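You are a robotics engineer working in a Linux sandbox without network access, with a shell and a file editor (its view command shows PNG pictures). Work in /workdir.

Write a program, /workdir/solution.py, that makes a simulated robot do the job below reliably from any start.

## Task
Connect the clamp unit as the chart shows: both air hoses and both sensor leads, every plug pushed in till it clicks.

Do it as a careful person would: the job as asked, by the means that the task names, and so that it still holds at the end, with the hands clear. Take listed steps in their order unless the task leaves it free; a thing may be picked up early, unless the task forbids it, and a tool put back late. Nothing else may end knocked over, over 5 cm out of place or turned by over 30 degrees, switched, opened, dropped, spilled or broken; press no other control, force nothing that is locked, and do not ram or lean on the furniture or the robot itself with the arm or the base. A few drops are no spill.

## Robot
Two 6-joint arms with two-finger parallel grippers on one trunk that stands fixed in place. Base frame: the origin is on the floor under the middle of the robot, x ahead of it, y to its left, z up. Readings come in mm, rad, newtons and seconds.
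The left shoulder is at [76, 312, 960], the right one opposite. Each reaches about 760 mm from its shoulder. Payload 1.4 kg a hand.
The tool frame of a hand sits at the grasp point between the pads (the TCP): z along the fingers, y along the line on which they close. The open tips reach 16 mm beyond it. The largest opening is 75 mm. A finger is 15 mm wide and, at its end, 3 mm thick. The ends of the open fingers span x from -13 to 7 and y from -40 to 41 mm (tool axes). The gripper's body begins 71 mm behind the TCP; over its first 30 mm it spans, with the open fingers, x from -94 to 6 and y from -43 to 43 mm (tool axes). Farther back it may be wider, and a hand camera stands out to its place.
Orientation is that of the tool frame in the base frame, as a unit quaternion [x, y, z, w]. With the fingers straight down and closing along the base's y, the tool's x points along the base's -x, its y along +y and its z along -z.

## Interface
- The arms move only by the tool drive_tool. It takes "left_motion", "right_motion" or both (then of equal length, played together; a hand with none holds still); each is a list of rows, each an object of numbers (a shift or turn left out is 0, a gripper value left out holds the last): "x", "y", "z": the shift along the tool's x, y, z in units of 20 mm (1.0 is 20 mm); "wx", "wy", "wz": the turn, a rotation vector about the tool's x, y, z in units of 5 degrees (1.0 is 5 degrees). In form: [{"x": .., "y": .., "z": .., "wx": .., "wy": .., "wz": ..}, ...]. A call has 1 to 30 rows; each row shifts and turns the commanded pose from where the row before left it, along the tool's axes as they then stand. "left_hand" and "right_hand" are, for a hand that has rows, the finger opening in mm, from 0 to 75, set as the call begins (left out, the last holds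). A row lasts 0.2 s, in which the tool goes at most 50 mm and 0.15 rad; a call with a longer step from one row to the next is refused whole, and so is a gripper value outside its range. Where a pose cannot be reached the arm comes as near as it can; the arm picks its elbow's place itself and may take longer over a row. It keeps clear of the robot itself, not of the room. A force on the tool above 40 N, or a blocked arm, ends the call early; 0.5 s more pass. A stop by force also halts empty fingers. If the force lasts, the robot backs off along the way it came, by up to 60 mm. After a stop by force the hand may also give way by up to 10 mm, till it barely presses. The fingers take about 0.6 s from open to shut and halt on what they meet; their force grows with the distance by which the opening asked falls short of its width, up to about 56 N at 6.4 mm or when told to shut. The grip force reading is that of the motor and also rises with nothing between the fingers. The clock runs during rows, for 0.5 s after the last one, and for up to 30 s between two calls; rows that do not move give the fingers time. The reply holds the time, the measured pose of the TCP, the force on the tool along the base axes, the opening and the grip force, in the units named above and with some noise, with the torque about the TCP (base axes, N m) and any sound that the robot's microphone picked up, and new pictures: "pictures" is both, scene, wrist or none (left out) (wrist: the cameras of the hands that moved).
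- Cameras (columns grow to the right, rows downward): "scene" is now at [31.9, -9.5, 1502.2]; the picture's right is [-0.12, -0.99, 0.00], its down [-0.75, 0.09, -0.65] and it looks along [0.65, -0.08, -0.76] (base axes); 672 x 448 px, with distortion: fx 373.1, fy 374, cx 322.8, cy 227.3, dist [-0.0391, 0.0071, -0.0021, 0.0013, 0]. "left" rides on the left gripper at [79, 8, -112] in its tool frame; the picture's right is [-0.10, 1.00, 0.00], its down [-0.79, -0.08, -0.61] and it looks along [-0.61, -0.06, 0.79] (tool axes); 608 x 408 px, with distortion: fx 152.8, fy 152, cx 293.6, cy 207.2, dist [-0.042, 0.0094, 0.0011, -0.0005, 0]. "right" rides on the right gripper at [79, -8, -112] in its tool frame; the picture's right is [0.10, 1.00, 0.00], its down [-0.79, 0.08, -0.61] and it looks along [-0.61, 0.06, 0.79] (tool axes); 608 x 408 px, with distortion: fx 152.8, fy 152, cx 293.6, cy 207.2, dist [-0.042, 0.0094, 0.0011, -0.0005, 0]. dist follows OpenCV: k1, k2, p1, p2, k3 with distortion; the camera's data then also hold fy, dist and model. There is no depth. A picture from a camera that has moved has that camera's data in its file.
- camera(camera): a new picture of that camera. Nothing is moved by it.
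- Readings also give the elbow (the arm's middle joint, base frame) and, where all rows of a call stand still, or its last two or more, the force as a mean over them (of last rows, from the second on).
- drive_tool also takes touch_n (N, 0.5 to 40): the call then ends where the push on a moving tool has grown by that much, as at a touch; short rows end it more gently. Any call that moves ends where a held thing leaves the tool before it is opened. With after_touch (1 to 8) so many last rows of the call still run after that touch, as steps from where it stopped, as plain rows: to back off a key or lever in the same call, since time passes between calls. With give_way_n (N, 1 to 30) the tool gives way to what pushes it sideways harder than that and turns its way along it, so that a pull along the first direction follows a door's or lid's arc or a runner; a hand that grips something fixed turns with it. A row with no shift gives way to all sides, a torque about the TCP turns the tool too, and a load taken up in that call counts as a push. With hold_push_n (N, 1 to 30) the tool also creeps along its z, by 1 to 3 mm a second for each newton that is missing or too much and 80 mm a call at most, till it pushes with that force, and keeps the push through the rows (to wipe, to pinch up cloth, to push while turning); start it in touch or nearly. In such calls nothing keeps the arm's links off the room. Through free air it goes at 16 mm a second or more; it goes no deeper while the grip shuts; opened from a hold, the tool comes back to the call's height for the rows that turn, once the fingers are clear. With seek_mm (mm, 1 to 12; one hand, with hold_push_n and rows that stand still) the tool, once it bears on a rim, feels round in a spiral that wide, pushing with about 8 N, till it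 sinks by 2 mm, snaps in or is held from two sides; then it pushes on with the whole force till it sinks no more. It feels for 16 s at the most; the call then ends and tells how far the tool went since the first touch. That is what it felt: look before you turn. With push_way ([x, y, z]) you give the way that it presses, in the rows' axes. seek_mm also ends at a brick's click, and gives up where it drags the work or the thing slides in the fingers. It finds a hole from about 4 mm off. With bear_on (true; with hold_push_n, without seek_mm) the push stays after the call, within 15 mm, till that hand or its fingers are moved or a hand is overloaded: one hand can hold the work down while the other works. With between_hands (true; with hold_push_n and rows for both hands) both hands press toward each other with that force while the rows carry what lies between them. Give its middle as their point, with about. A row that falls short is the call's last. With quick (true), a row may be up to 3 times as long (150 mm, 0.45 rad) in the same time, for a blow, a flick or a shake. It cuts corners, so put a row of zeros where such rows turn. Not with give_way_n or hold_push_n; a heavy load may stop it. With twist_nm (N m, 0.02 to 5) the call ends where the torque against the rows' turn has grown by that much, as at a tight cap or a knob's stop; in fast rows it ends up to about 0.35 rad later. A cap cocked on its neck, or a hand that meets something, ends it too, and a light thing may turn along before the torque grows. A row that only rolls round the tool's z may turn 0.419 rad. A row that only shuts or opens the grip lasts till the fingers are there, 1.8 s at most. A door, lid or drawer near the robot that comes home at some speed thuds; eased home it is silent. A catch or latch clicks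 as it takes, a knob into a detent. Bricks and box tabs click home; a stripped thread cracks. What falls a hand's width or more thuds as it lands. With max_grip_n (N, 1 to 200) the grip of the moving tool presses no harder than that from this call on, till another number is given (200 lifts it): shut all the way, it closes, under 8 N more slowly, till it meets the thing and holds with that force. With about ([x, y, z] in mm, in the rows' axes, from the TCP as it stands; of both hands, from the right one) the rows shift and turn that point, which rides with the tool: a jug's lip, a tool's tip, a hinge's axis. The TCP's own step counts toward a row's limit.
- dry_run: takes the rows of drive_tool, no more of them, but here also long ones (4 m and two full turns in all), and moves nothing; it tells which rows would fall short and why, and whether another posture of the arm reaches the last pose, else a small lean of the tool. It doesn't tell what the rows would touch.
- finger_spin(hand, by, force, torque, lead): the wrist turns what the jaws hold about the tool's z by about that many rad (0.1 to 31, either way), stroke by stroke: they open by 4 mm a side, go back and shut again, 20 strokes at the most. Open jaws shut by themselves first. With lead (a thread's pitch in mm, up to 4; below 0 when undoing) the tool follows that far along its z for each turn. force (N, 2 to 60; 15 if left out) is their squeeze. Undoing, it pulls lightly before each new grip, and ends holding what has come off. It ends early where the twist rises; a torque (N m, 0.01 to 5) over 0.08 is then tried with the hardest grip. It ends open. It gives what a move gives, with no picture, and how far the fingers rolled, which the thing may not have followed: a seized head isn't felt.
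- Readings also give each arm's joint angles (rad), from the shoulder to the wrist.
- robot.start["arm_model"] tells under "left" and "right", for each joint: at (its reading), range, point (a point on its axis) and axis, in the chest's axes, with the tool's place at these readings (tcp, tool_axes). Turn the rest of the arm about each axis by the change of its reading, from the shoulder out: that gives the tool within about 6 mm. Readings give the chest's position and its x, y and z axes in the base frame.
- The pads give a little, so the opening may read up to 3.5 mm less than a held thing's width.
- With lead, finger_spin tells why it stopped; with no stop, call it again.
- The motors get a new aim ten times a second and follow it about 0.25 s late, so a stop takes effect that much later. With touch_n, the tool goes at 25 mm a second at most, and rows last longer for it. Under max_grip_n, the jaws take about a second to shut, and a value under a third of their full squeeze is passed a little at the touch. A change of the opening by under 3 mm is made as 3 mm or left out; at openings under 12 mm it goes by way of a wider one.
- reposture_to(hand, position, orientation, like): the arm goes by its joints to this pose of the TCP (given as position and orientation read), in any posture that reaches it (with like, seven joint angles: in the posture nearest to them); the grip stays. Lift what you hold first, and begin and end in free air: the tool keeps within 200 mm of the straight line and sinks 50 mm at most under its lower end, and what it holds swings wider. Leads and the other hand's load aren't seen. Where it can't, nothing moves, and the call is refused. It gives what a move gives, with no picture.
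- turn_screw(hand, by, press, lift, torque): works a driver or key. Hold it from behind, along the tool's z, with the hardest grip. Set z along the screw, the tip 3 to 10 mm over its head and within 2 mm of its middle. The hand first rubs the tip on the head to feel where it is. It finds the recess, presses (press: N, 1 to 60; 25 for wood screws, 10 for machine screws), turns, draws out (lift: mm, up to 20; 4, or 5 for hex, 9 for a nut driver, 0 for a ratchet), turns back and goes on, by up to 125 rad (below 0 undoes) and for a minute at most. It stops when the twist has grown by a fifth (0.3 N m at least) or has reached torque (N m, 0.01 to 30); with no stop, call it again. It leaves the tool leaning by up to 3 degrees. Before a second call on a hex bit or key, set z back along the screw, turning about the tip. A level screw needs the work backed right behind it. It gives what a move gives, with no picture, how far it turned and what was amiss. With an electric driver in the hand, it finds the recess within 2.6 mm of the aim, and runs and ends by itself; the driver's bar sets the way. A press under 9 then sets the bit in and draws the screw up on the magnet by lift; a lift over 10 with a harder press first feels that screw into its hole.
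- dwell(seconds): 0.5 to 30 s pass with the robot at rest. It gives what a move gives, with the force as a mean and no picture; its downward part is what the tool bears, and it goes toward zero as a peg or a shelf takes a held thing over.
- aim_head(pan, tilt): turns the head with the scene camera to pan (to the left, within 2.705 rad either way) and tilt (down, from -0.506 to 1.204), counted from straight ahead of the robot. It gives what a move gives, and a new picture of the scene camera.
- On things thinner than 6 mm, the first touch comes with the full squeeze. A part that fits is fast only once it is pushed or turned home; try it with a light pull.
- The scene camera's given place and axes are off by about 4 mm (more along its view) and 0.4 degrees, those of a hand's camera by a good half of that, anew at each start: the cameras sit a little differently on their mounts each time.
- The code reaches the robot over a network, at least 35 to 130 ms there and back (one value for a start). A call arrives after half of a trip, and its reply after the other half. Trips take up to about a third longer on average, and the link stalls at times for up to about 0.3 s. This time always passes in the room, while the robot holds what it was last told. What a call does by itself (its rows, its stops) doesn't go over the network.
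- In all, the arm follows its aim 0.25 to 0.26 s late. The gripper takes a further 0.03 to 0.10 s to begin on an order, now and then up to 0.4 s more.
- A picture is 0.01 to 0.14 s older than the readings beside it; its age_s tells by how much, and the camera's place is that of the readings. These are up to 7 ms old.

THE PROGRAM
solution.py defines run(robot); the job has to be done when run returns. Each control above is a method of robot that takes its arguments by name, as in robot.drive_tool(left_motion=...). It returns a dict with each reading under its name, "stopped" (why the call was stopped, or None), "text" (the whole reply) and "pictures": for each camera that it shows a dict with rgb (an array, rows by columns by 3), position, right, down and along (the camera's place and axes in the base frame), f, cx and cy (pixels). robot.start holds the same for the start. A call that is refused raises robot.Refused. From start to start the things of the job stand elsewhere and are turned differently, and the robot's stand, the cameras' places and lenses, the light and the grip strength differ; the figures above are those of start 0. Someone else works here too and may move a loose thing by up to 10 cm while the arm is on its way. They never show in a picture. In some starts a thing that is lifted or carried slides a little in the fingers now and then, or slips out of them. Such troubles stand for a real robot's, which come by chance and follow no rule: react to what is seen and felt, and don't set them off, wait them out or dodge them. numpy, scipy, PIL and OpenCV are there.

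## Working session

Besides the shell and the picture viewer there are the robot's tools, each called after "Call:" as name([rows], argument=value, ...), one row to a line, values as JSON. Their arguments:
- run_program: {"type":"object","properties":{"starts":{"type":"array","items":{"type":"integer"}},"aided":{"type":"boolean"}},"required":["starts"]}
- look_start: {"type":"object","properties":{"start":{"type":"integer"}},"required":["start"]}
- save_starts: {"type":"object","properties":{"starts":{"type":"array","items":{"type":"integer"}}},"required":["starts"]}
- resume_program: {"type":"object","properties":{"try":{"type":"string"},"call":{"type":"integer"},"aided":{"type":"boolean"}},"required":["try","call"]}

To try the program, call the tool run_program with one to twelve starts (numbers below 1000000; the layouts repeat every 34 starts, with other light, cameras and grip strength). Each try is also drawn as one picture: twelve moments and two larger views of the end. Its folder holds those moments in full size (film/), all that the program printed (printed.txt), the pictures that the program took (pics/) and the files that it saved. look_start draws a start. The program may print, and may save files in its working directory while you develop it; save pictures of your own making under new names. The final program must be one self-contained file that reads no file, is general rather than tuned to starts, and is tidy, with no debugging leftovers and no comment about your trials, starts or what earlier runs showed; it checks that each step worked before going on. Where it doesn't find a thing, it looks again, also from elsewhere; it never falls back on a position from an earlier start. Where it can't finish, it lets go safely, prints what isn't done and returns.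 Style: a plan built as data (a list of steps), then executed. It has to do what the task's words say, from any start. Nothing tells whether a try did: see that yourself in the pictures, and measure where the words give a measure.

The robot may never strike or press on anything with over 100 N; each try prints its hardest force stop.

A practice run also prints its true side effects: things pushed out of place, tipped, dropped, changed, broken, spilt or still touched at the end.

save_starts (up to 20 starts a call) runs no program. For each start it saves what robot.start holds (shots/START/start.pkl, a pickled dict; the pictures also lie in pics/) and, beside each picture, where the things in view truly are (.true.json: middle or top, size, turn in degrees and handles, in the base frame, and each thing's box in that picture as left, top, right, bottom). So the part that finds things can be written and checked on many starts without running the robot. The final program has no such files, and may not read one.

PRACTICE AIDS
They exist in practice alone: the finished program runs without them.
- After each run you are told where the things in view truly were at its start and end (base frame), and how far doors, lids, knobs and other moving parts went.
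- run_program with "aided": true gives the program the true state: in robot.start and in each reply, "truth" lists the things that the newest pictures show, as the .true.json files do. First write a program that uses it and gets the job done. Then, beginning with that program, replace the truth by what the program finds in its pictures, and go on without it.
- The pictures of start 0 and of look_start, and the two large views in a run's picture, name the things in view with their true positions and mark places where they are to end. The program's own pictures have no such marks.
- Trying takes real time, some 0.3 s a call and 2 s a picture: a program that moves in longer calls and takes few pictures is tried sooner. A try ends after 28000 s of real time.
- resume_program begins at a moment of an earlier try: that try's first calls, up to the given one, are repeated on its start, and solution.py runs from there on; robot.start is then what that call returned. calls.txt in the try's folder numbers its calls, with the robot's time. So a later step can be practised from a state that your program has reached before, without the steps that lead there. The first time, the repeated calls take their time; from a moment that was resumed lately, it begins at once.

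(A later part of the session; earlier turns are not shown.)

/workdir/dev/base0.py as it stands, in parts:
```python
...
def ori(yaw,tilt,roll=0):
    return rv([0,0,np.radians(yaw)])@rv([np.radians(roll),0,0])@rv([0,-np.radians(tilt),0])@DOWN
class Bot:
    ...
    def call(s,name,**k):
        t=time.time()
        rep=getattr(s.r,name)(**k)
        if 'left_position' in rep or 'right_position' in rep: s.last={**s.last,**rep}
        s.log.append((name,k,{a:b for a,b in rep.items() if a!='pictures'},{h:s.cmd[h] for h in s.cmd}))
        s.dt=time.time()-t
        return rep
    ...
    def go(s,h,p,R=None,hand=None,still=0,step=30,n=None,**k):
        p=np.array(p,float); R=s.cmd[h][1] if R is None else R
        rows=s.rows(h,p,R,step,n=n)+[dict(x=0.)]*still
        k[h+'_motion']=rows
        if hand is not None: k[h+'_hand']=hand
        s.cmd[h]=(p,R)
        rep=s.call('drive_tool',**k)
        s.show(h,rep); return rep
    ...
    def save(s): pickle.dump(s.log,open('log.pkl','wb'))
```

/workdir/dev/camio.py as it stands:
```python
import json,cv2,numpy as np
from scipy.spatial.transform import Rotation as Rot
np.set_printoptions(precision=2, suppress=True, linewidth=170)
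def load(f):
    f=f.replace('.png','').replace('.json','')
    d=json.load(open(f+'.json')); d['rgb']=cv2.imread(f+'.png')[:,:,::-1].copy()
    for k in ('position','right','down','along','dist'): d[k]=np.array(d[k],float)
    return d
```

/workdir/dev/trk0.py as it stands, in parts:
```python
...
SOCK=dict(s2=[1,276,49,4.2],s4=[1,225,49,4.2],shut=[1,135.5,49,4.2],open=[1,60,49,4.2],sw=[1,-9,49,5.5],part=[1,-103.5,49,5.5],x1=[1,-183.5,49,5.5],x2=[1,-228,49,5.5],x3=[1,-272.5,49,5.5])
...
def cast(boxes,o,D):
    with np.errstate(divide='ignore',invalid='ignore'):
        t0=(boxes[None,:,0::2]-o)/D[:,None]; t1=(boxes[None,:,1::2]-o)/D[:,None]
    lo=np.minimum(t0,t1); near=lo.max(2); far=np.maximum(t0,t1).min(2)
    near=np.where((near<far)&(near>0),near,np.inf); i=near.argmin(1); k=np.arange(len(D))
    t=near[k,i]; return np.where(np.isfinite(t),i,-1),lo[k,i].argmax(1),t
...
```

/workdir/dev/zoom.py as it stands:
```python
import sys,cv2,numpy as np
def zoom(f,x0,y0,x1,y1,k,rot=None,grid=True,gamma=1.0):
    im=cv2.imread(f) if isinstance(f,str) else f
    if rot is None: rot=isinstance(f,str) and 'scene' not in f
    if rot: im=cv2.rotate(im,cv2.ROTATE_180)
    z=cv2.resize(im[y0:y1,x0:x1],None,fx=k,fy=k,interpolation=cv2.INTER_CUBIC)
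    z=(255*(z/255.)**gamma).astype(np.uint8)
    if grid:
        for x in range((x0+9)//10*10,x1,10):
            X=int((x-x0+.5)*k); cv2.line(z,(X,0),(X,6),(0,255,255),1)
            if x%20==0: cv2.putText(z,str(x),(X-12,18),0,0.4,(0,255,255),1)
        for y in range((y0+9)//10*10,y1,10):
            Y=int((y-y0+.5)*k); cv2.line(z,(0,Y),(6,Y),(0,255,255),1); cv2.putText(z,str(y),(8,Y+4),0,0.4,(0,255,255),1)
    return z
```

View /workdir/tmp/a.png

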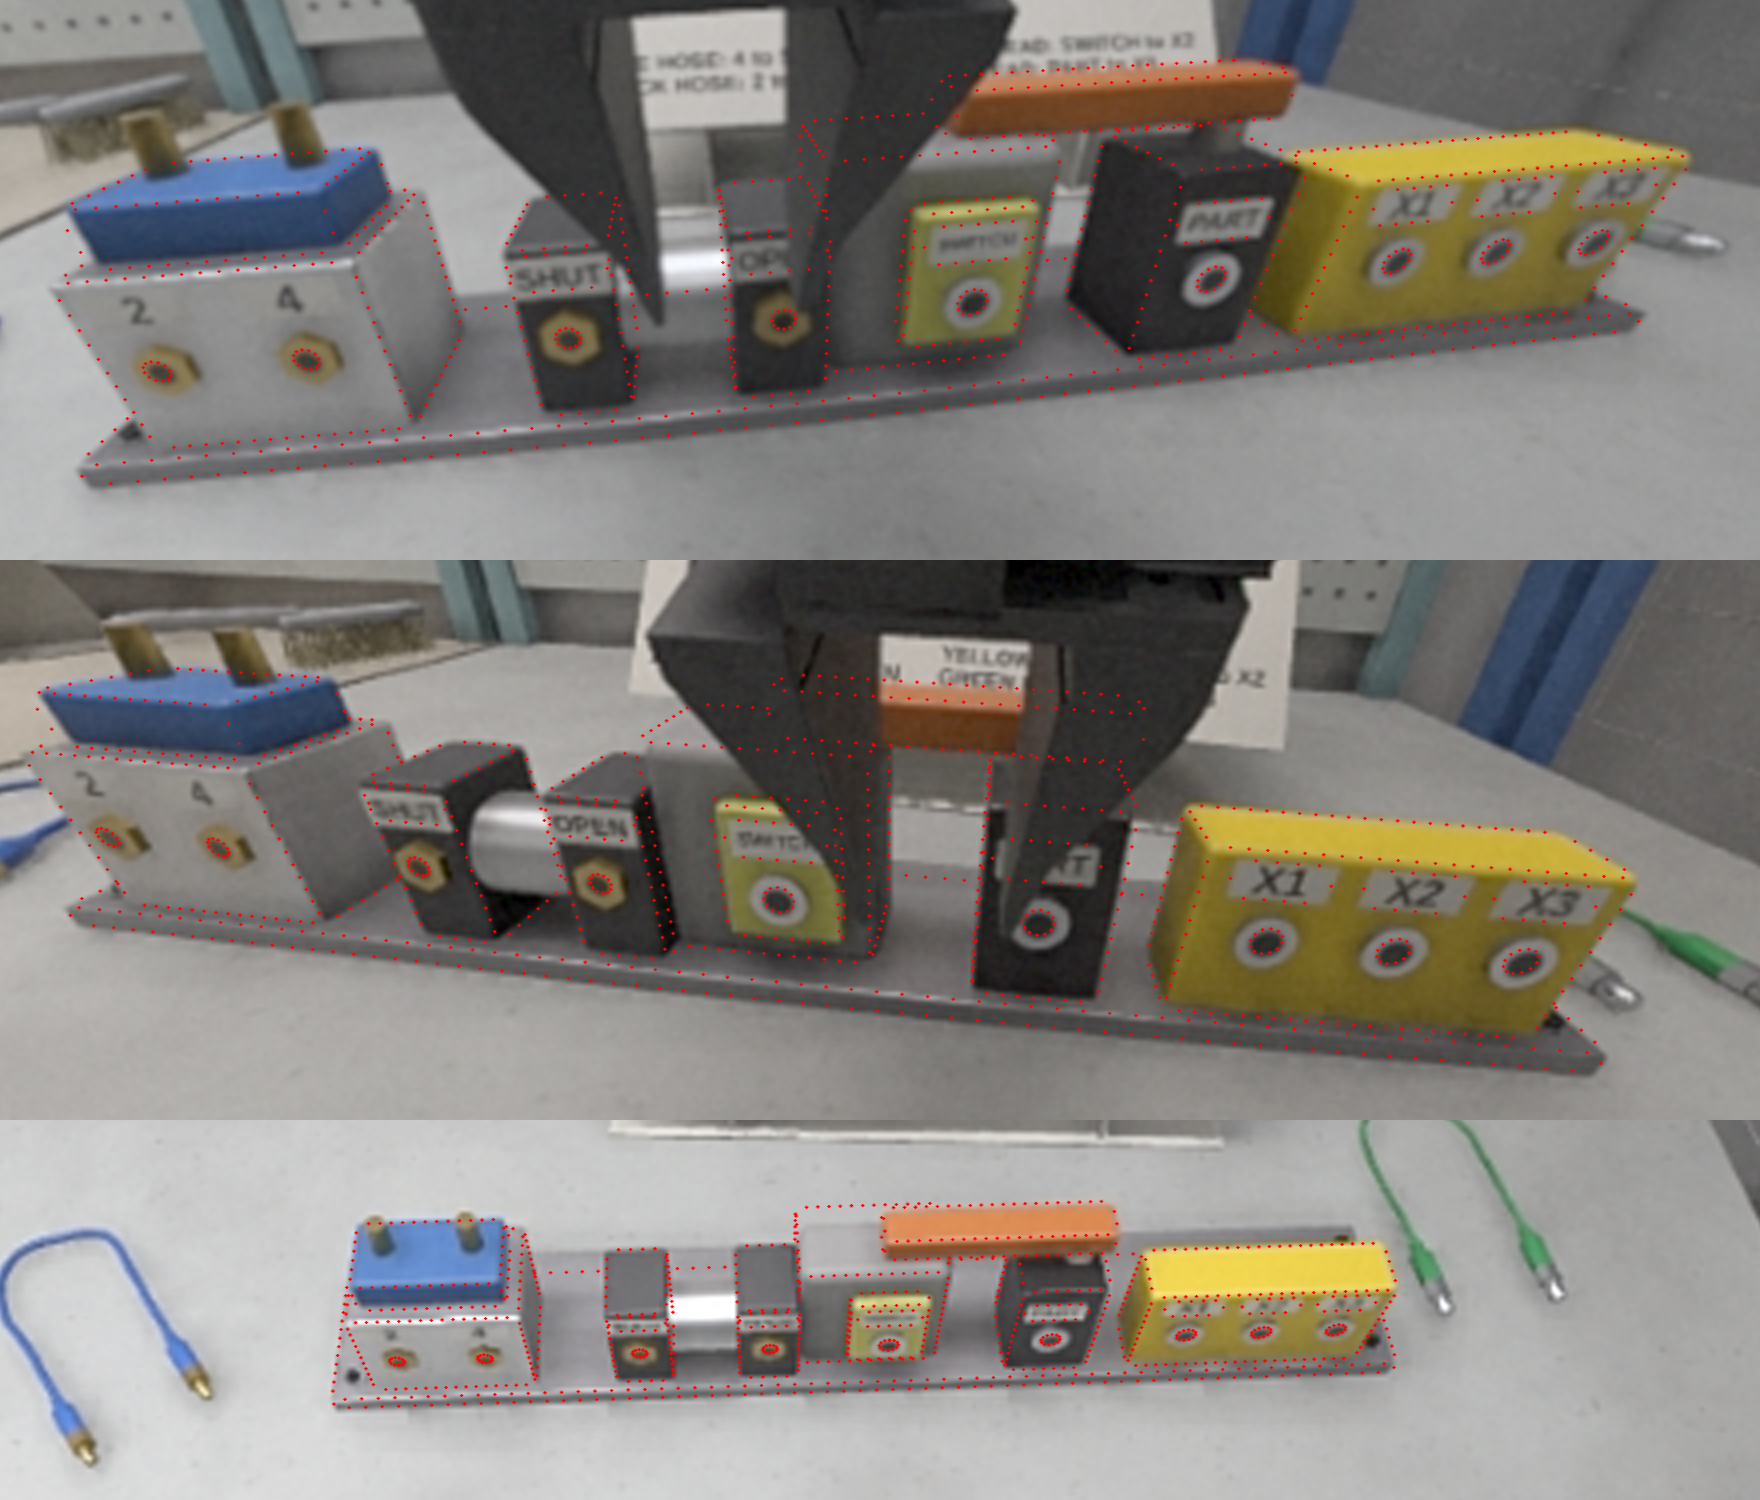

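```bash
cd /workdir; cat dev/base0.py > solution.py; cat >> solution.py <<'E'
def run(robot):
    b=Bot(robot)
    rng=np.random.default_rng(int(abs(robot.start['left_position'][0]*10)))
    try:
        b.go('right',[230,-470,1000],ori(0,0))
        b.go('left',[230,470,1000],ori(0,0))
        b.call('aim_head',pan=-0.03,tilt=1.0)
        for h,sg in (('left',1),('right',-1)):
            for i in range(13):
                y=sg*(330-i*27)+rng.uniform(-20,20)-30; x=rng.uniform(340,400); z=rng.uniform(790,880); yaw=rng.uniform(-10,10); t=rng.uniform(10,30)
                if i%4==3: yaw=rng.uniform(-50,50); z=880
                b.go(h,[x,y,z],ori(yaw,t),hand=float(rng.choice([15,30,40])),still=1,pictures='wrist')
            b.go(h,[360,0,900],ori(0,20))
            b.go(h,[230,sg*470,1000],ori(0,0))
        b.go('left',[350,60,880],ori(0,25),hand=30)
        b.go('right',[330,-230,900],ori(70,25),hand=75)
        b.go('right',[380,-110,900],ori(100,40),hand=75,pictures='wrist')
        b.go('right',[420,-90,910],ori(90,45),hand=75,pictures='wrist')
        b.call('camera',camera='left')
    finally: b.save()
E
```

```text
(no output)
```

Call:
run_program(starts=[4,11,26,33], aided=true)

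```text
start 4: the program ran to its end; ended at 68 s after 38 calls; force stops 0; side effects: none; picture: runs/005_start4/film.png
truly, at the start (base frame, mm): blue air hose middle [579.0, 444.0, 744.0]; blue hose plug middle [477.0, 428.0, 747.0], turned -60.0 degrees; blue hose plug middle [515.0, 362.0, 747.0], turned -60.0 degrees; black air hose middle [405.0, 194.0, 744.0]; black hose plug middle [401.0, 384.0, 747.0], turned 1.0 degrees; black hose plug middle [409.0, 5.0, 747.0], turned 1.0 degrees; yellow sensor lead middle [369.0, -300.0, 744.0]; yellow sensor plug middle [381.0, -111.0, 747.0], turned -4.0 degrees; yellow sensor plug middle [357.0, -489.0, 747.0], turned -4.0 degrees; green sensor lead middle [651.0, -448.0, 744.0]; green sensor plug middle [548.0, -430.0, 747.0], turned -79.0 degrees; green sensor plug middle [563.0, -504.0, 747.0], turned -79.0 degrees
truly, at the end (base frame, mm): blue air hose middle [579.0, 444.0, 744.0]; blue hose plug middle [477.0, 428.0, 747.0], turned -60.0 degrees; blue hose plug middle [515.0, 362.0, 747.0], turned -60.0 degrees; black air hose middle [405.0, 194.0, 744.0]; black hose plug middle [401.0, 384.0, 747.0], turned 1.0 degrees; black hose plug middle [409.0, 5.0, 747.0], turned 1.0 degrees; yellow sensor lead middle [369.0, -300.0, 744.0]; yellow sensor plug middle [381.0, -111.0, 747.0], turned -4.0 degrees; yellow sensor plug middle [357.0, -489.0, 747.0], turned -4.0 degrees; green sensor lead middle [651.0, -448.0, 744.0]; green sensor plug middle [548.0, -430.0, 747.0], turned -79.0 degrees; green sensor plug middle [563.0, -504.0, 747.0], turned -79.0 degrees; connection chart middle [727.0, -38.0, 903.0], turned -85.0 degrees
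[0.113, 0.164, 0.0, 2.426, 0.086, 1.588, 0.044] 
24 right t 42.3 real 2.5 cmd [ 391.98 -231.81  811.85] err [2.02 1.31 0.85] rot [ 0.28 -0.78  0.74] F [-1.2, 0.4, -1.0] w 15.0 q [0.222, 0.291, 0.0, 2.215, 0.248, 1.669, 0.251] 
25 right t 43.5 real 2.7 cmd [ 383.48 -186.54  798.49] err [ 2.22 -1.06  0.21] rot [-0.38 -0.98  0.56] F [-2.0, -1.2, 0.3] w 40.0 q [0.321, 0.469, 0.0, 1.988, 0.508, 1.667, 0.475] 
26 right t 45.2 real 3.5 cmd [ 397.4  -173.99  880.  ] err [ 1.2  -1.41 -3.1 ] rot [-0.35  0.4  -0.9 ] F [-0.6, 0.1, 0.0] w 15.0 q [0.365, 0.22, 0.0, 2.009, 0.518, 1.63, 0.127] 
27 right t 46.5 real 2.4 cmd [ 375.26 -157.02  854.3 ] err [-0.66  0.02 -1.9 ] rot [0.15 0.65 0.65] F [1.1, 0.9, -0.1] w 15.0 q [0.457, 0.202, 0.0, 2.142, 0.401, 1.733, 0.375] 
28 right t 48.0 real 2.7 cmd [ 379.56 -128.74  797.98] err [-0.06 -2.46  0.32] rot [-0.33 -0.05 -0.71] F [-1.0, -1.8, -0.6] w 30.1 q [0.497, 0.452, 0.0, 2.028, 0.377, 1.689, 0.363] 
29 right t 49.5 real 3.1 cmd [343.68 -72.66 801.61] err [-1.18 -0.04 -2.51] rot [-0.33  0.74  0.92] F [1.6, 0.6, -0.3] w 15.0 q [0.738, 0.415, 0.0, 2.094, 0.325, 1.881, 0.75] 
30 right t 51.5 real 3.8 cmd [374.21 -78.4  880.  ] err [ 1.39 -0.8   0.2 ] rot [-0.27 -0.73  0.42] F [-2.8, -1.0, -0.6] w 40.0 q [0.588, 0.468, 0.0, 1.625, 0.955, 1.756, 1.114] 
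31 right t 53.4 real 2.9 cmd [380.23 -48.93 801.28] err [-1.03  0.43  1.42] rot [ 0.54  0.23 -0.49] F [0.5, -0.5, 0.4] w 30.1 q [0.677, 0.595, 0.0, 1.766, 0.55, 1.768, 0.728] 
32 right t 54.8 real 1.7 cmd [360.   0. 900.] err [ 2.9  4.8 -4.1] rot [ 1.18 -0.39  0.56] F [0.3, 0.3, -1.1] w 30.1 q [0.812, 0.511, 0.0, 1.506, 0.859, 1.812, 0.773] 
33 right t 58.9 real 5.2 cmd [ 230. -470. 1000.] err [ 3.1  1.7 -1. ] rot [-0.34 -0.92 -1.26] F [-1.0, 1.1, -0.3] w 30.1 q [-0.663, -0.003, 0.0, 1.749, 1.377, 1.567, -0.642] 
34 left t 62.5 real 3.9 cmd [350.  60. 880.] err [-5.   0.6 -1.6] rot [-0.    1.35 -1.06] F [0.1, 1.9, 0.4] w 30.1 q [0.745, 0.288, 0.0, 1.906, 0.63, 1.841, 0.682] 
35 right t 65.4 real 3.5 cmd [ 330. -230.  900.] err [-3.4 -2.  -0.2] rot [-0.66  1.03 -1.  ] F [0.6, 0.9, 0.3] w 75.0 q [0.159, -0.045, 0.0, 2.187, 0.791, 1.203, -1.004] 
36 right t 67.0 real 3.7 cmd [ 380. -110.  900.] err [ 3.8 -1.1 -1.2] rot [-1.03 -0.48 -1.34] F [-2.0, -0.7, -0.2] w 75.0 q [0.344, 0.321, 0.0, 1.819, 0.843, 0.908, -1.325] 
37 right t 68.1 real 2.5 cmd [420. -90. 910.] err [-3.2 -1.9 -2.4] rot [-1.08 -0.51  1.02] F [-2.3, 0.1, -0.2] w 75.0 q [0.335, 0.372, 0.0, 1.751, 0.717, 0.852, -1.143]

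start 11: the program ran to its end; ended at 66 s after 38 calls; force stops 0; side effects: none; picture: runs/005_start11/film.png
truly, at the start (base frame, mm): blue air hose middle [610.0, 503.0, 744.0]; blue hose plug middle [512.0, 537.0, 747.0], turned -87.0 degrees; blue hose plug middle [516.0, 461.0, 747.0], turned -87.0 degrees; black air hose middle [399.0, 291.0, 744.0]; black hose plug middle [381.0, 480.0, 747.0], turned 5.0 degrees; black hose plug middle [416.0, 103.0, 747.0], turned 5.0 degrees; yellow sensor lead middle [326.0, -68.0, 744.0]; yellow sensor plug middle [333.0, 121.0, 747.0], turned -2.0 degrees; yellow sensor plug middle [319.0, -257.0, 747.0], turned -2.0 degrees; green sensor lead middle [663.0, -330.0, 744.0]; green sensor plug middle [560.0, -324.0, 747.0], turned -72.0 degrees; green sensor plug middle [583.0, -397.0, 747.0], turned -72.0 degrees
truly, at the end (base frame, mm): blue air hose middle [610.0, 503.0, 744.0]; blue hose plug middle [512.0, 537.0, 747.0], turned -87.0 degrees; blue hose plug middle [516.0, 461.0, 747.0], turned -87.0 degrees; black air hose middle [399.0, 291.0, 744.0]; black hose plug middle [381.0, 480.0, 747.0], turned 5.0 degrees; black hose plug middle [416.0, 103.0, 747.0], turned 5.0 degrees; yellow sensor lead middle [326.0, -68.0, 744.0]; yellow sensor plug middle [333.0, 121.0, 747.0], turned -2.0 degrees; yellow sensor plug middle [319.0, -257.0, 747.0], turned -2.0 degrees; green sensor lead middle [663.0, -330.0, 744.0]; green sensor plug middle [560.0, -324.0, 747.0], turned -72.0 degrees; green sensor plug middle [583.0, -397.0, 747.0], turned -72.0 degrees; connection chart middle [778.0, 73.0, 903.0], turned -94.0 degrees
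w 40.2 q [0.209, -0.002, 0.0, 2.499, 0.155, 1.583, 0.028] 
24 right t 41.6 real 2.1 cmd [ 387.57 -234.61  804.22] err [2.83 1.51 0.18] rot [ 0.07 -0.7   0.64] F [-1.4, 0.2, -0.3] w 15.0 q [0.202, 0.333, 0.0, 2.187, 0.279, 1.59, 0.054] 
25 right t 43.2 real 2.7 cmd [ 362.7  -184.82  876.15] err [ 1.    0.82 -1.85] rot [ 0.58 -0.31  0.83] F [0.0, -0.2, -1.6] w 15.0 q [0.382, 0.117, 0.0, 2.135, 0.529, 1.693, 0.34] 
26 right t 44.4 real 3.0 cmd [ 392.84 -174.5   880.  ] err [-3.14 -0.1  -0.8 ] rot [ 0.43  0.84 -0.57] F [-1.4, -1.1, 0.0] w 30.0 q [0.393, 0.143, 0.0, 2.107, 0.442, 1.712, 0.302] 
27 right t 45.5 real 2.4 cmd [ 395.93 -139.26  864.78] err [ 2.47 -0.24  1.42] rot [ 0.31 -0.73  0.67] F [-1.7, -0.4, -0.7] w 40.2 q [0.456, 0.349, 0.0, 1.866, 0.635, 1.723, 0.485] 
28 right t 46.7 real 2.3 cmd [ 354.87 -130.24  852.61] err [1.23 0.74 0.19] rot [0.23 0.4  0.81] F [1.4, 0.7, 0.5] w 15.0 q [0.524, 0.304, 0.0, 1.979, 0.637, 1.728, 0.62] 
29 right t 48.0 real 2.8 cmd [ 361.73 -107.03  861.62] err [ 0.17 -1.07  0.78] rot [ 0.18  0.05 -0.66] F [-1.5, -1.5, 0.4] w 40.2 q [0.578, 0.307, 0.0, 1.937, 0.62, 1.723, 0.501] 
30 right t 49.8 real 3.3 cmd [391.55 -46.6  880.  ] err [1.45 1.1  1.6 ] rot [0.68 0.13 0.71] F [-1.0, -2.1, -0.1] w 30.0 q [0.719, 0.503, 0.0, 1.583, 0.862, 1.967, 1.122] 
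31 right t 51.4 real 3.7 cmd [378.13 -39.02 798.99] err [ 0.77 -1.28  2.11] rot [-0.08 -0.22 -0.61] F [0.6, 0.0, 1.3] w 15.0 q [0.723, 0.572, 0.0, 1.822, 0.457, 1.84, 0.73] 
32 right t 52.7 real 1.8 cmd [360.   0. 900.] err [8.2 4.8 2.1] rot [ 0.88 -1.56  0.27] F [-1.0, -0.8, -0.9] w 15.0 q [0.81, 0.508, 0.0, 1.487, 0.866, 1.829, 0.773] 
33 right t 56.7 real 3.9 cmd [ 230. -470. 1000.] err [ 2.1  1.6 -1.3] rot [-0.23 -0.92 -1.26] F [-1.2, 0.6, -0.3] w 15.0 q [-0.67, -0.003, 0.0, 1.752, 1.377, 1.564, -0.646] 
34 left t 60.2 real 4.9 cmd [350.  60. 880.] err [-3.7  0.6  0.4] rot [ 0.09  1.1  -0.92] F [-0.8, 0.7, -0.7] w 30.3 q [0.745, 0.288, 0.0, 1.899, 0.637, 1.843, 0.682] 
35 right t 63.0 real 3.1 cmd [ 330. -230.  900.] err [-4.6 -2.9  1. ] rot [-0.46  1.17 -1.05] F [0.5, 0.0, 0.2] w 74.7 q [0.155, -0.051, 0.0, 2.187, 0.799, 1.201, -1.005] 
36 right t 64.5 real 4.5 cmd [ 380. -110.  900.] err [ 2.9 -2.  -2.4] rot [-0.74 -0.59 -1.21] F [-2.3, 0.3, -0.8] w 74.7 q [0.34, 0.319, 0.0, 1.827, 0.838, 0.902, -1.333] 
37 right t 65.5 real 2.3 cmd [420. -90. 910.] err [-3.  -2.6 -2.3] rot [-0.87 -0.15  0.99] F [-2.5, 0.2, -0.3] w 74.7 q [0.332, 0.375, 0.0, 1.747, 0.724, 0.848, -1.147]

start 26: the program ran to its end; ended at 69 s after 38 calls; force stops 0; side effects: none; picture: runs/005_start26/film.png
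truly, at the start (base frame, mm): blue air hose middle [607.0, 278.0, 744.0]; blue hose plug middle [506.0, 302.0, 747.0], turned -82.0 degrees; blue hose plug middle [517.0, 227.0, 747.0], turned -82.0 degrees; black air hose middle [430.0, 90.0, 744.0]; black hose plug middle [441.0, 279.0, 747.0], turned -3.0 degrees; black hose plug middle [419.0, -99.0, 747.0], turned -3.0 degrees; yellow sensor lead middle [394.0, -371.0, 744.0]; yellow sensor plug middle [365.0, -184.0, 747.0], turned 9.0 degrees; yellow sensor plug middle [422.0, -559.0, 747.0], turned 9.0 degrees; green sensor lead middle [631.0, -558.0, 744.0]; green sensor plug middle [537.0, -514.0, 747.0], turned -94.0 degrees; green sensor plug middle [532.0, -590.0, 747.0], turned -94.0 degrees; connection chart middle [745.0, -177.0, 903.0], turned -90.0 degrees
truly, at the end (base frame, mm): blue air hose middle [607.0, 278.0, 744.0]; blue hose plug middle [506.0, 302.0, 747.0], turned -82.0 degrees; blue hose plug middle [517.0, 227.0, 747.0], turned -82.0 degrees; black air hose middle [430.0, 90.0, 744.0]; black hose plug middle [441.0, 279.0, 747.0], turned -3.0 degrees; black hose plug middle [419.0, -99.0, 747.0], turned -3.0 degrees; yellow sensor lead middle [394.0, -371.0, 744.0]; yellow sensor plug middle [365.0, -184.0, 747.0], turned 9.0 degrees; yellow sensor plug middle [422.0, -559.0, 747.0], turned 9.0 degrees; green sensor lead middle [631.0, -558.0, 744.0]; green sensor plug middle [537.0, -514.0, 747.0], turned -94.0 degrees; green sensor plug middle [532.0, -590.0, 747.0], turned -94.0 degrees; connection chart middle [745.0, -177.0, 903.0], turned -90.0 degrees
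39.6 q [0.187, -0.079, 0.0, 2.454, 0.291, 1.728, 0.29] 
24 right t 46.0 real 2.5 cmd [ 340.66 -236.85  817.09] err [-0.06 -0.85  0.71] rot [-0.55 -0.21  0.32] F [-1.8, -0.2, 0.0] w 39.6 q [0.25, 0.122, 0.0, 2.395, 0.276, 1.714, 0.346] 
25 right t 47.4 real 2.9 cmd [ 374.17 -201.18  870.74] err [ 1.53  2.88 -0.24] rot [ 0.76 -0.17 -0.39] F [0.3, -0.3, -0.3] w 29.7 q [0.344, 0.086, 0.0, 2.21, 0.403, 1.723, 0.335] 
26 right t 48.8 real 3.0 cmd [ 371.34 -180.9   880.  ] err [ 2.86 -1.    0.9 ] rot [ 0.02 -1.18  0.15] F [-2.5, -1.6, -0.5] w 14.7 q [0.354, 0.26, 0.0, 1.915, 0.747, 1.648, 0.332] 
27 right t 49.9 real 2.4 cmd [ 390.54 -154.39  879.5 ] err [-2.84  0.09 -1.1 ] rot [0.22 0.95 0.59] F [2.5, 1.3, -0.2] w 29.7 q [0.431, 0.251, 0.0, 1.951, 0.606, 1.691, 0.349] 
28 right t 51.1 real 2.4 cmd [ 355.08 -122.9   853.82] err [-3.68 -0.4  -2.22] rot [-0.36  1.1   0.98] F [1.8, 0.3, -1.0] w 14.7 q [0.592, 0.218, 0.0, 2.117, 0.469, 1.812, 0.583] 
29 right t 52.3 real 2.7 cmd [345.31 -92.01 858.83] err [1.29 0.41 0.77] rot [ 0.35 -0.93 -0.73] F [-1.1, -0.8, -0.6] w 14.7 q [0.667, 0.239, 0.0, 2.058, 0.485, 1.778, 0.511] 
30 right t 53.5 real 2.6 cmd [341.08 -69.45 880.  ] err [-0.28  1.85 -2.1 ] rot [0.25 0.23 0.81] F [-0.2, -1.2, -0.8] w 29.7 q [0.737, 0.23, 0.0, 1.991, 0.55, 1.81, 0.559] 
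31 right t 54.9 real 2.8 cmd [381.58 -44.64 870.58] err [0.42 2.44 1.12] rot [ 0.65 -0.43  0.9 ] F [-2.4, -2.3, -0.4] w 29.7 q [0.707, 0.473, 0.0, 1.665, 0.745, 1.84, 0.826] 
32 right t 55.8 real 0.9 cmd [360.   0. 900.] err [4.7 3.1 1.1] rot [ 1.35 -1.45 -1.04] F [-2.6, -1.4, -0.1] w 29.7 q [0.812, 0.499, 0.0, 1.506, 0.864, 1.827, 0.796] 
33 right t 59.8 real 4.2 cmd [ 230. -470. 1000.] err [ 3.4  1.2 -1.1] rot [-0.11 -0.8  -1.38] F [-1.4, 1.0, -0.9] w 29.7 q [-0.668, 0.005, 0.0, 1.744, 1.382, 1.564, -0.642] 
34 left t 63.3 real 4.9 cmd [350.  60. 880.] err [-3.2  1.1 -0.4] rot [-0.22  1.35 -1.11] F [-1.7, 1.4, 0.3] w 30.0 q [0.74, 0.286, 0.0, 1.904, 0.63, 1.836, 0.679] 
35 right t 66.1 real 2.8 cmd [ 330. -230.  900.] err [-3.5 -0.5  0.1] rot [-0.77  1.26 -1.22] F [0.1, 0.5, 0.7] w 74.7 q [0.166, -0.044, 0.0, 2.182, 0.794, 1.208, -0.993] 
36 right t 67.7 real 4.1 cmd [ 380. -110.  900.] err [ 3.4 -1.1 -0.6] rot [-0.66 -0.6  -1.39] F [-1.9, -0.1, -0.5] w 74.7 q [0.342, 0.318, 0.0, 1.826, 0.836, 0.902, -1.325] 
37 right t 68.7 real 2.5 cmd [420. -90. 910.] err [-2.8 -2.8 -1.6] rot [-0.98 -0.55  0.91] F [-1.9, -0.4, 0.4] w 74.7 q [0.332, 0.374, 0.0, 1.745, 0.726, 0.852, -1.148]

start 33: the program ran to its end; ended at 68 s after 38 calls; force stops 0; side effects: none; picture: runs/005_start33/film.png
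truly, at the start (base frame, mm): blue air hose middle [668.0, 491.0, 744.0]; blue hose plug middle [594.0, 563.0, 747.0], turned -113.0 degrees; blue hose plug middle [564.0, 493.0, 747.0], turned -113.0 degrees; black air hose middle [423.0, 211.0, 744.0]; black hose plug middle [452.0, 399.0, 747.0], turned -9.0 degrees; black hose plug middle [395.0, 24.0, 747.0], turned -9.0 degrees; yellow sensor lead middle [441.0, -220.0, 744.0]; yellow sensor plug middle [456.0, -31.0, 747.0], turned -4.0 degrees; yellow sensor plug middle [427.0, -409.0, 747.0], turned -4.0 degrees; green sensor lead middle [680.0, -385.0, 744.0]; green sensor plug middle [593.0, -328.0, 747.0], turned -102.0 degrees; green sensor plug middle [577.0, -402.0, 747.0], turned -102.0 degrees
truly, at the end (base frame, mm): blue air hose middle [668.0, 491.0, 744.0]; blue hose plug middle [594.0, 563.0, 747.0], turned -113.0 degrees; blue hose plug middle [564.0, 493.0, 747.0], turned -113.0 degrees; black air hose middle [423.0, 211.0, 744.0]; black hose plug middle [452.0, 399.0, 747.0], turned -9.0 degrees; black hose plug middle [395.0, 24.0, 747.0], turned -9.0 degrees; yellow sensor lead middle [441.0, -220.0, 744.0]; yellow sensor plug middle [456.0, -31.0, 747.0], turned -4.0 degrees; yellow sensor plug middle [427.0, -409.0, 747.0], turned -4.0 degrees; green sensor lead middle [680.0, -385.0, 744.0]; green sensor plug middle [593.0, -328.0, 747.0], turned -102.0 degrees; green sensor plug middle [577.0, -402.0, 747.0], turned -102.0 degrees
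.155, 0.154, 0.0, 2.094, 0.571, 1.663, 0.307] 
24 right t 42.0 real 2.3 cmd [ 395.89 -221.84  824.72] err [-1.19 -1.76  0.28] rot [-0.28  0.8  -0.87] F [-0.1, 0.1, 1.4] w 14.8 q [0.241, 0.227, 0.0, 2.257, 0.202, 1.642, 0.138] 
25 right t 43.4 real 2.4 cmd [ 361.   -210.99  869.62] err [ 3.1  -0.81 -0.62] rot [ 0.09 -0.77  0.56] F [-1.6, -1.6, -0.5] w 14.8 q [0.274, 0.225, 0.0, 2.012, 0.702, 1.642, 0.347] 
26 right t 44.9 real 3.3 cmd [ 373.17 -182.91  880.  ] err [ 1.13  1.31 -0.1 ] rot [ 0.51 -0.25  0.62] F [-0.9, -0.7, -1.1] w 39.9 q [0.349, 0.264, 0.0, 1.915, 0.778, 1.714, 0.693] 
27 right t 46.3 real 2.6 cmd [ 389.04 -157.12  877.55] err [ 2.66 -1.38  0.55] rot [-0.01 -0.86 -0.75] F [-2.0, -0.9, -0.2] w 30.0 q [0.394, 0.368, 0.0, 1.78, 0.798, 1.662, 0.426] 
28 right t 47.7 real 2.9 cmd [ 352.63 -110.32  827.95] err [-1.43 -0.18 -3.75] rot [-0.35  1.46  0.69] F [1.6, 0.9, -0.1] w 14.8 q [0.62, 0.271, 0.0, 2.189, 0.288, 1.77, 0.44] 
29 right t 48.9 real 2.5 cmd [379.87 -94.04 797.38] err [-1.57  1.04 -2.98] rot [0.08 0.89 0.46] F [-1.1, -2.1, -0.1] w 30.0 q [0.63, 0.426, 0.0, 2.131, 0.157, 1.82, 0.504] 
30 right t 51.2 real 3.7 cmd [389.22 -73.72 880.  ] err [1.98 0.32 2.1 ] rot [ 0.26 -0.59  0.51] F [-1.9, -1.1, 0.2] w 39.9 q [0.635, 0.497, 0.0, 1.573, 0.986, 1.904, 1.346] 
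31 right t 53.2 real 3.4 cmd [358.29 -30.28 795.5 ] err [-0.79 -3.42  1.1 ] rot [-0.48 -0.   -0.75] F [-1.6, -0.5, 0.0] w 39.9 q [0.707, 0.661, 0.0, 1.676, 0.691, 1.712, 0.85] 
32 right t 54.6 real 1.7 cmd [360.   0. 900.] err [ 1.5  6.1 -1.6] rot [ 1.25 -0.04 -0.48] F [-0.1, 0.5, -0.8] w 39.9 q [0.813, 0.515, 0.0, 1.491, 0.878, 1.81, 0.794] 
33 right t 58.6 real 6.1 cmd [ 230. -470. 1000.] err [ 1.9  3.3 -2.5] rot [-0.34 -0.92 -1.37] F [-1.8, 1.2, -2.1] w 39.9 q [-0.663, -0.007, 0.0, 1.761, 1.374, 1.566, -0.639] 
34 left t 62.2 real 4.4 cmd [350.  60. 880.] err [-3.4  1.6 -0.3] rot [-0.09  1.35 -1.19] F [-0.7, 1.0, -0.3] w 30.0 q [0.742, 0.286, 0.0, 1.904, 0.632, 1.838, 0.679] 
35 right t 65.0 real 3.7 cmd [ 330. -230.  900.] err [-4.7 -1.8 -1.4] rot [-0.7   1.27 -0.95] F [0.1, 0.0, 0.0] w 74.9 q [0.161, -0.045, 0.0, 2.192, 0.789, 1.204, -1.002] 
36 right t 66.6 real 3.8 cmd [ 380. -110.  900.] err [ 2.8  0.  -0.1] rot [-0.81 -0.67 -1.24] F [-2.4, 0.0, -0.7] w 74.9 q [0.347, 0.316, 0.0, 1.822, 0.84, 0.906, -1.323] 
37 right t 67.6 real 2.4 cmd [420. -90. 910.] err [-3.1 -2.6 -1.2] rot [-0.9   0.03  0.98] F [-1.5, -0.3, -0.1] w 74.9 q [0.332, 0.377, 0.0, 1.74, 0.735, 0.848, -1.145]
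```

```bash
cd /workdir; ls runs/005_start4/pics/*.png | tail -4; python3 - <<'E'
import sys,glob; sys.path.insert(0,'dev')
from zoom import *
o=[]
for s in (4,33):
    f=sorted(glob.glob(f'runs/005_start{s}/pics/*_right.png'))[-2:]
    o.append(np.hstack([zoom(x,150,60,470,340,2.5,gamma=.6) for x in f]))
cv2.imwrite('tmp/a.png',np.vstack(o))
E
```

```text
runs/005_start4/pics/039_right.png
runs/005_start4/pics/046_right.png
runs/005_start4/pics/047_right.png
runs/005_start4/pics/049_left.png
```

View /workdir/tmp/a.png

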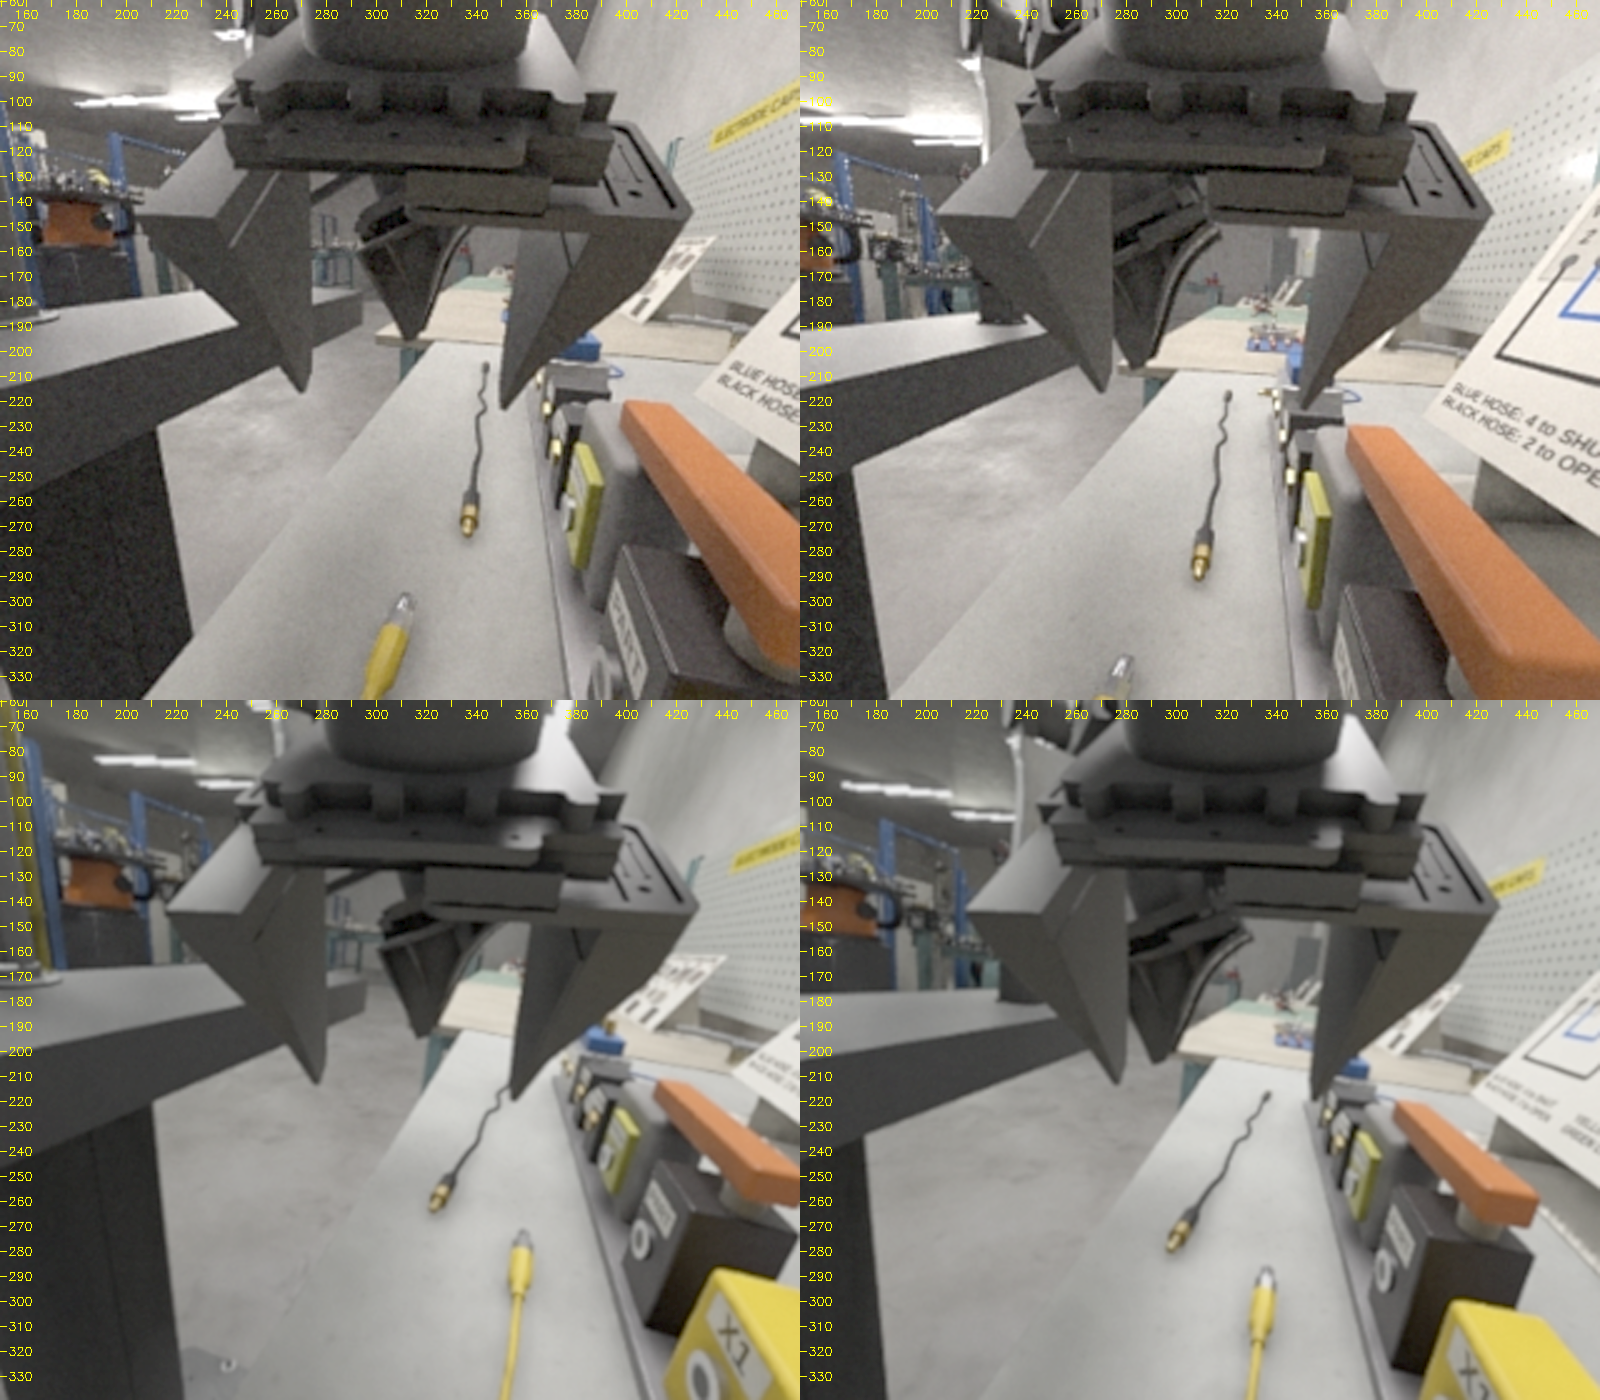

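```bash
cd /workdir; mkdir -p src; cat > src/p1_geometry.py <<'E'
"""Connects the clamp unit: two air hoses and two sensor leads, each plug pushed in till it clicks.

Lengths are in mm and angles in rad. Poses are 4 x 4 matrices.
"""
import cv2
import numpy as np
from scipy.ndimage import map_coordinates
from scipy.optimize import least_squares
from scipy.spatial.transform import Rotation

BENCH_Z = 740.0
DEG = np.pi / 180
EX, EY, EZ = np.eye(3)


# ---------------------------------------------------------------- geometry

def turn(vector):
    return Rotation.from_rotvec(vector).as_matrix()


def turn_vector(rotation):
    return Rotation.from_matrix(rotation).as_rotvec()


def pose(position=(0, 0, 0), rotation=np.eye(3)):
    m = np.eye(4)
    m[:3, :3], m[:3, 3] = rotation, position
    return m


def inverse(m):
    return pose(-m[:3, :3].T @ m[:3, 3], m[:3, :3].T)


def carry(m, points):
    return np.asarray(points, float) @ m[:3, :3].T + m[:3, 3]


def nudged(m, step):
    """The pose shifted by step[:3] and turned about its own origin by step[3:], in outer axes."""
    return pose(m[:3, 3] + step[:3], turn(step[3:]) @ m[:3, :3])


def gap(start, end):
    """The step that nudges start into end."""
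    return np.r_[end[:3, 3] - start[:3, 3], turn_vector(end[:3, :3] @ start[:3, :3].T)]


def norm(v):
    return np.linalg.norm(v, axis=-1)


def unit_vector(v):
    return v / np.maximum(norm(v), 1e-9)[..., None]


def wrap(angle):
    return (angle + np.pi) % (2 * np.pi) - np.pi


def level(heading):
    return np.array([np.cos(heading), np.sin(heading), 0.0])


def heading_of(v):
    return float(np.arctan2(v[1], v[0]))


class View:
    """A picture with its lens and the camera's pose, which a fit may later correct."""

    def __init__(self, picture):
        self.rgb = cv2.GaussianBlur(picture["rgb"].astype(np.float32), (0, 0), 0.6)
        self.size = np.array(self.rgb.shape[1::-1])
        self.focal = np.array([picture["f"], picture.get("fy", picture["f"])])
        self.centre = np.array([picture["cx"], picture["cy"]])
        self.dist = np.asarray(picture.get("dist", np.zeros(5)), float)
        u, _, v = np.linalg.svd(np.array([picture["right"], picture["down"], picture["along"]]).T)
        self.given = pose(picture["position"], u @ v)
        self.pose = self.given
        self.hidden = np.zeros(self.rgb.shape[:2], np.uint8)

    def distort(self, xy):
        k1, k2, p1, p2, k3 = self.dist
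        x, y = xy[..., 0], xy[..., 1]
        r = np.minimum(x * x + y * y, 7)
        g = 1 + r * (k1 + r * (k2 + r * k3))
        return np.stack([x * g + 2 * p1 * x * y + p2 * (r + 2 * x * x),
                         y * g + p1 * (r + 2 * y * y) + 2 * p2 * x * y], -1)

    def project(self, points, camera=None):
        camera = self.pose if camera is None else camera
        local = (points - camera[:3, 3]) @ camera[:3, :3]
        xy = np.clip(local[..., :2] / np.maximum(local[..., 2:], 1.0), -8, 8)
        return self.distort(xy) * self.focal + self.centre

    def rays(self, pixels, camera=None):
        camera = self.pose if camera is None else camera
        target = (pixels - self.centre) / self.focal
        xy = target.copy()
        for _ in range(8):
            xy += target - self.distort(xy)
        return np.concatenate([xy, np.ones_like(xy[..., :1])], -1) @ camera[:3, :3].T

    def colours(self, pixels, image=None):
        image = self.rgb if image is None else image
        at = [pixels[..., 1], pixels[..., 0]]
        return np.stack([map_coordinates(image[..., c], at, order=1, mode="nearest")
                         for c in range(image.shape[2])], -1)

    def shows(self, pixels):
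        inside = ((pixels > 2) & (pixels < self.size - 3)).all(-1)
        at = np.clip(np.rint(pixels), 0, self.size - 1).astype(int)
        return inside & (self.hidden[at[..., 1], at[..., 0]] == 0)

    def hide(self, points, camera, margin=2):
        """Marks the outline of a convex body as hidden."""
        mask = np.zeros_like(self.hidden)
        cv2.fillConvexPoly(mask, cv2.convexHull(np.rint(self.project(points, camera)).astype(np.int32)), 1)
        self.hidden |= cv2.dilate(mask, np.ones((2 * margin + 1,) * 2, np.uint8))
E
cat > dev/learn.py <<'E'
import sys,glob,pickle; sys.path.insert(0,'dev')
exec(open('src/p1_geometry.py').read())
from camio import load
import trk0
from trk0 import samples, cast
BOX=trk0.BOX; BOX['plate'][1]=105; BOX['body']=[14,62,-40,43,12,95]
names=list(BOX); boxes=np.array(list(BOX.values()),float); socks=np.array(list(trk0.SOCK.values()),float)
U=pose([462.39,-76.59,740],turn([0,0,np.radians(.405)])); d='runs/004_start5/pics/'
def hide_hand(v,tool,w):
    c=inverse(tool)@v.given
    for s in (1,-1):
        v.hide(np.array([[x,s*y,z] for x,y,z in [(-6,w/2,17),(6,w/2,17),(6,w/2+3,17),(-6,w/2+3,17),(8,w/2,-55),(8,w/2+36,-62),(-60,w/2,-55),(-60,w/2+36,-62),(8,w/2+36,-75)]]),c,3)
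    v.hide(np.array([[x,y,z] for x in (6,-90) for y in (-45,45) for z in (-62,-110)]),c,3)
    v.hide(np.array([[x,y,z] for x in (-10,-70) for y in (-33,33) for z in (-100,-220)]),c,3)
if __name__=='__main__':
    acc={}
    for f,dp,dr in (('015_left',[4.02,1.9,-4.76],[.14,1,.61]),('030_right',[4.81,1.11,-1.28],[-.02,1.2,.99]),('006_scene',[-.75,-.27,-.3],[-.09,.1,-.02])):
        v=View(load(d+f)); M=inverse(U)@nudged(v.given,np.r_[dp,np.radians(dr)])
        if 'scene' not in f:
            log=pickle.load(open('runs/004_start5/log.pkl','rb')); h=f[4:]; r=log[11 if h=='left' else 22][2]
            hide_hand(v,pose(r[h+'_position'],Rotation.from_quat(r[h+'_orientation']).as_matrix()),r[h+'_width'])
            im=v.rgb.copy(); im[v.hidden>0,0]+=60; cv2.imwrite(f'tmp/h_{h}.png',cv2.resize(im[::-1,::-1,::-1],None,fx=1.5,fy=1.5))
        px=np.stack(np.meshgrid(np.arange(v.size[0]),np.arange(v.size[1])),-1).reshape(-1,2).astype(float)
        i,a,t=cast(boxes,M[:3,3],v.rays(px,M)); ok=v.shows(px); col=v.rgb.reshape(-1,3)
        g=np.stack(np.meshgrid(np.linspace(-120,-30,10),np.linspace(-300,300,30),[0]),-1).reshape(-1,3); u=v.project(g,M)
        tab=np.median(v.colours(u[v.shows(u)]),0); print(f,tab)
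        for k,n in enumerate(names):
            for ax in range(3):
                m=ok&(i==k)&(a==ax)
                if m.sum()>25: acc.setdefault((n,ax),[]).append(np.round(np.median(col[m],0)/tab*100).astype(int).tolist())
    for k in sorted(acc): print(k,acc[k])
    cv2.imwrite('tmp/a.png',np.hstack([cv2.imread(f'tmp/h_{h}.png') for h in ('left','right')]))
E
python3 dev/learn.py
```

```text
015_left [127.83 127.98 127.78]
030_right [129.26 126.   123.18]
006_scene [179.85 179.6  179.04]
('blue', 0) [[20, 32, 54], [23, 35, 55], [23, 32, 51]]
('blue', 1) [[23, 33, 53], [18, 29, 50], [39, 46, 63]]
('blue', 2) [[49, 76, 123], [51, 75, 116], [38, 61, 99]]
('body', 0) [[33, 33, 31], [36, 36, 34], [39, 39, 36]]
('body', 2) [[71, 69, 70], [87, 85, 86]]
('l_open', 0) [[53, 53, 52], [65, 64, 63], [59, 59, 58]]
('l_part', 0) [[65, 64, 62], [59, 59, 57]]
('l_shut', 0) [[64, 64, 62], [68, 68, 65], [62, 62, 61]]
('l_sw', 0) [[71, 70, 62], [76, 74, 61], [68, 67, 54]]
('l_x1', 0) [[77, 73, 59], [70, 67, 54], [71, 66, 48]]
('l_x2', 0) [[76, 73, 60], [68, 64, 52], [72, 65, 49]]
('l_x3', 0) [[72, 68, 57], [66, 62, 50], [69, 64, 47]]
('open', 0) [[17, 17, 17], [22, 21, 20], [30, 28, 25]]
('open', 1) [[52, 52, 52], [7, 6, 6]]
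('open', 2) [[47, 46, 48], [47, 46, 47], [44, 43, 45]]
('orange', 0) [[60, 31, 13], [50, 25, 10], [58, 32, 19]]
('orange', 2) [[128, 75, 48], [127, 78, 53], [114, 62, 34]]
('part', 0) [[18, 17, 17], [13, 12, 12], [25, 24, 24]]
('part', 1) [[15, 14, 15], [49, 48, 46], [24, 23, 23]]
('part', 2) [[27, 26, 26], [22, 20, 20]]
('plate', 0) [[46, 45, 47], [44, 43, 44], [48, 47, 49]]
('plate', 2) [[53, 52, 54], [53, 51, 52], [64, 62, 62]]
('shut', 0) [[23, 21, 20], [24, 23, 22], [31, 29, 25]]
('shut', 1) [[26, 26, 27], [56, 56, 56]]
('shut', 2) [[55, 55, 57], [49, 49, 50], [45, 45, 47]]
('switch', 0) [[62, 61, 31], [62, 61, 32], [64, 63, 40]]
('switch', 1) [[35, 34, 22]]
('switch', 2) [[92, 90, 46], [88, 86, 51]]
('valve', 0) [[83, 82, 82], [83, 81, 79], [73, 72, 72]]
('valve', 1) [[70, 70, 70], [52, 51, 51], [43, 42, 43]]
('valve', 2) [[71, 71, 76], [69, 69, 74], [76, 77, 82]]
('yellow', 0) [[67, 58, 23], [61, 51, 15], [62, 54, 26]]
('yellow', 1) [[53, 44, 9], [53, 45, 15], [50, 42, 16]]
('yellow', 2) [[145, 123, 32], [141, 120, 28], [128, 109, 29]][ WARN:0@1.659] global loadsave.cpp:1063 imwrite_ Unsupported depth image for selected encoder is fallbacked to CV_8U.
```

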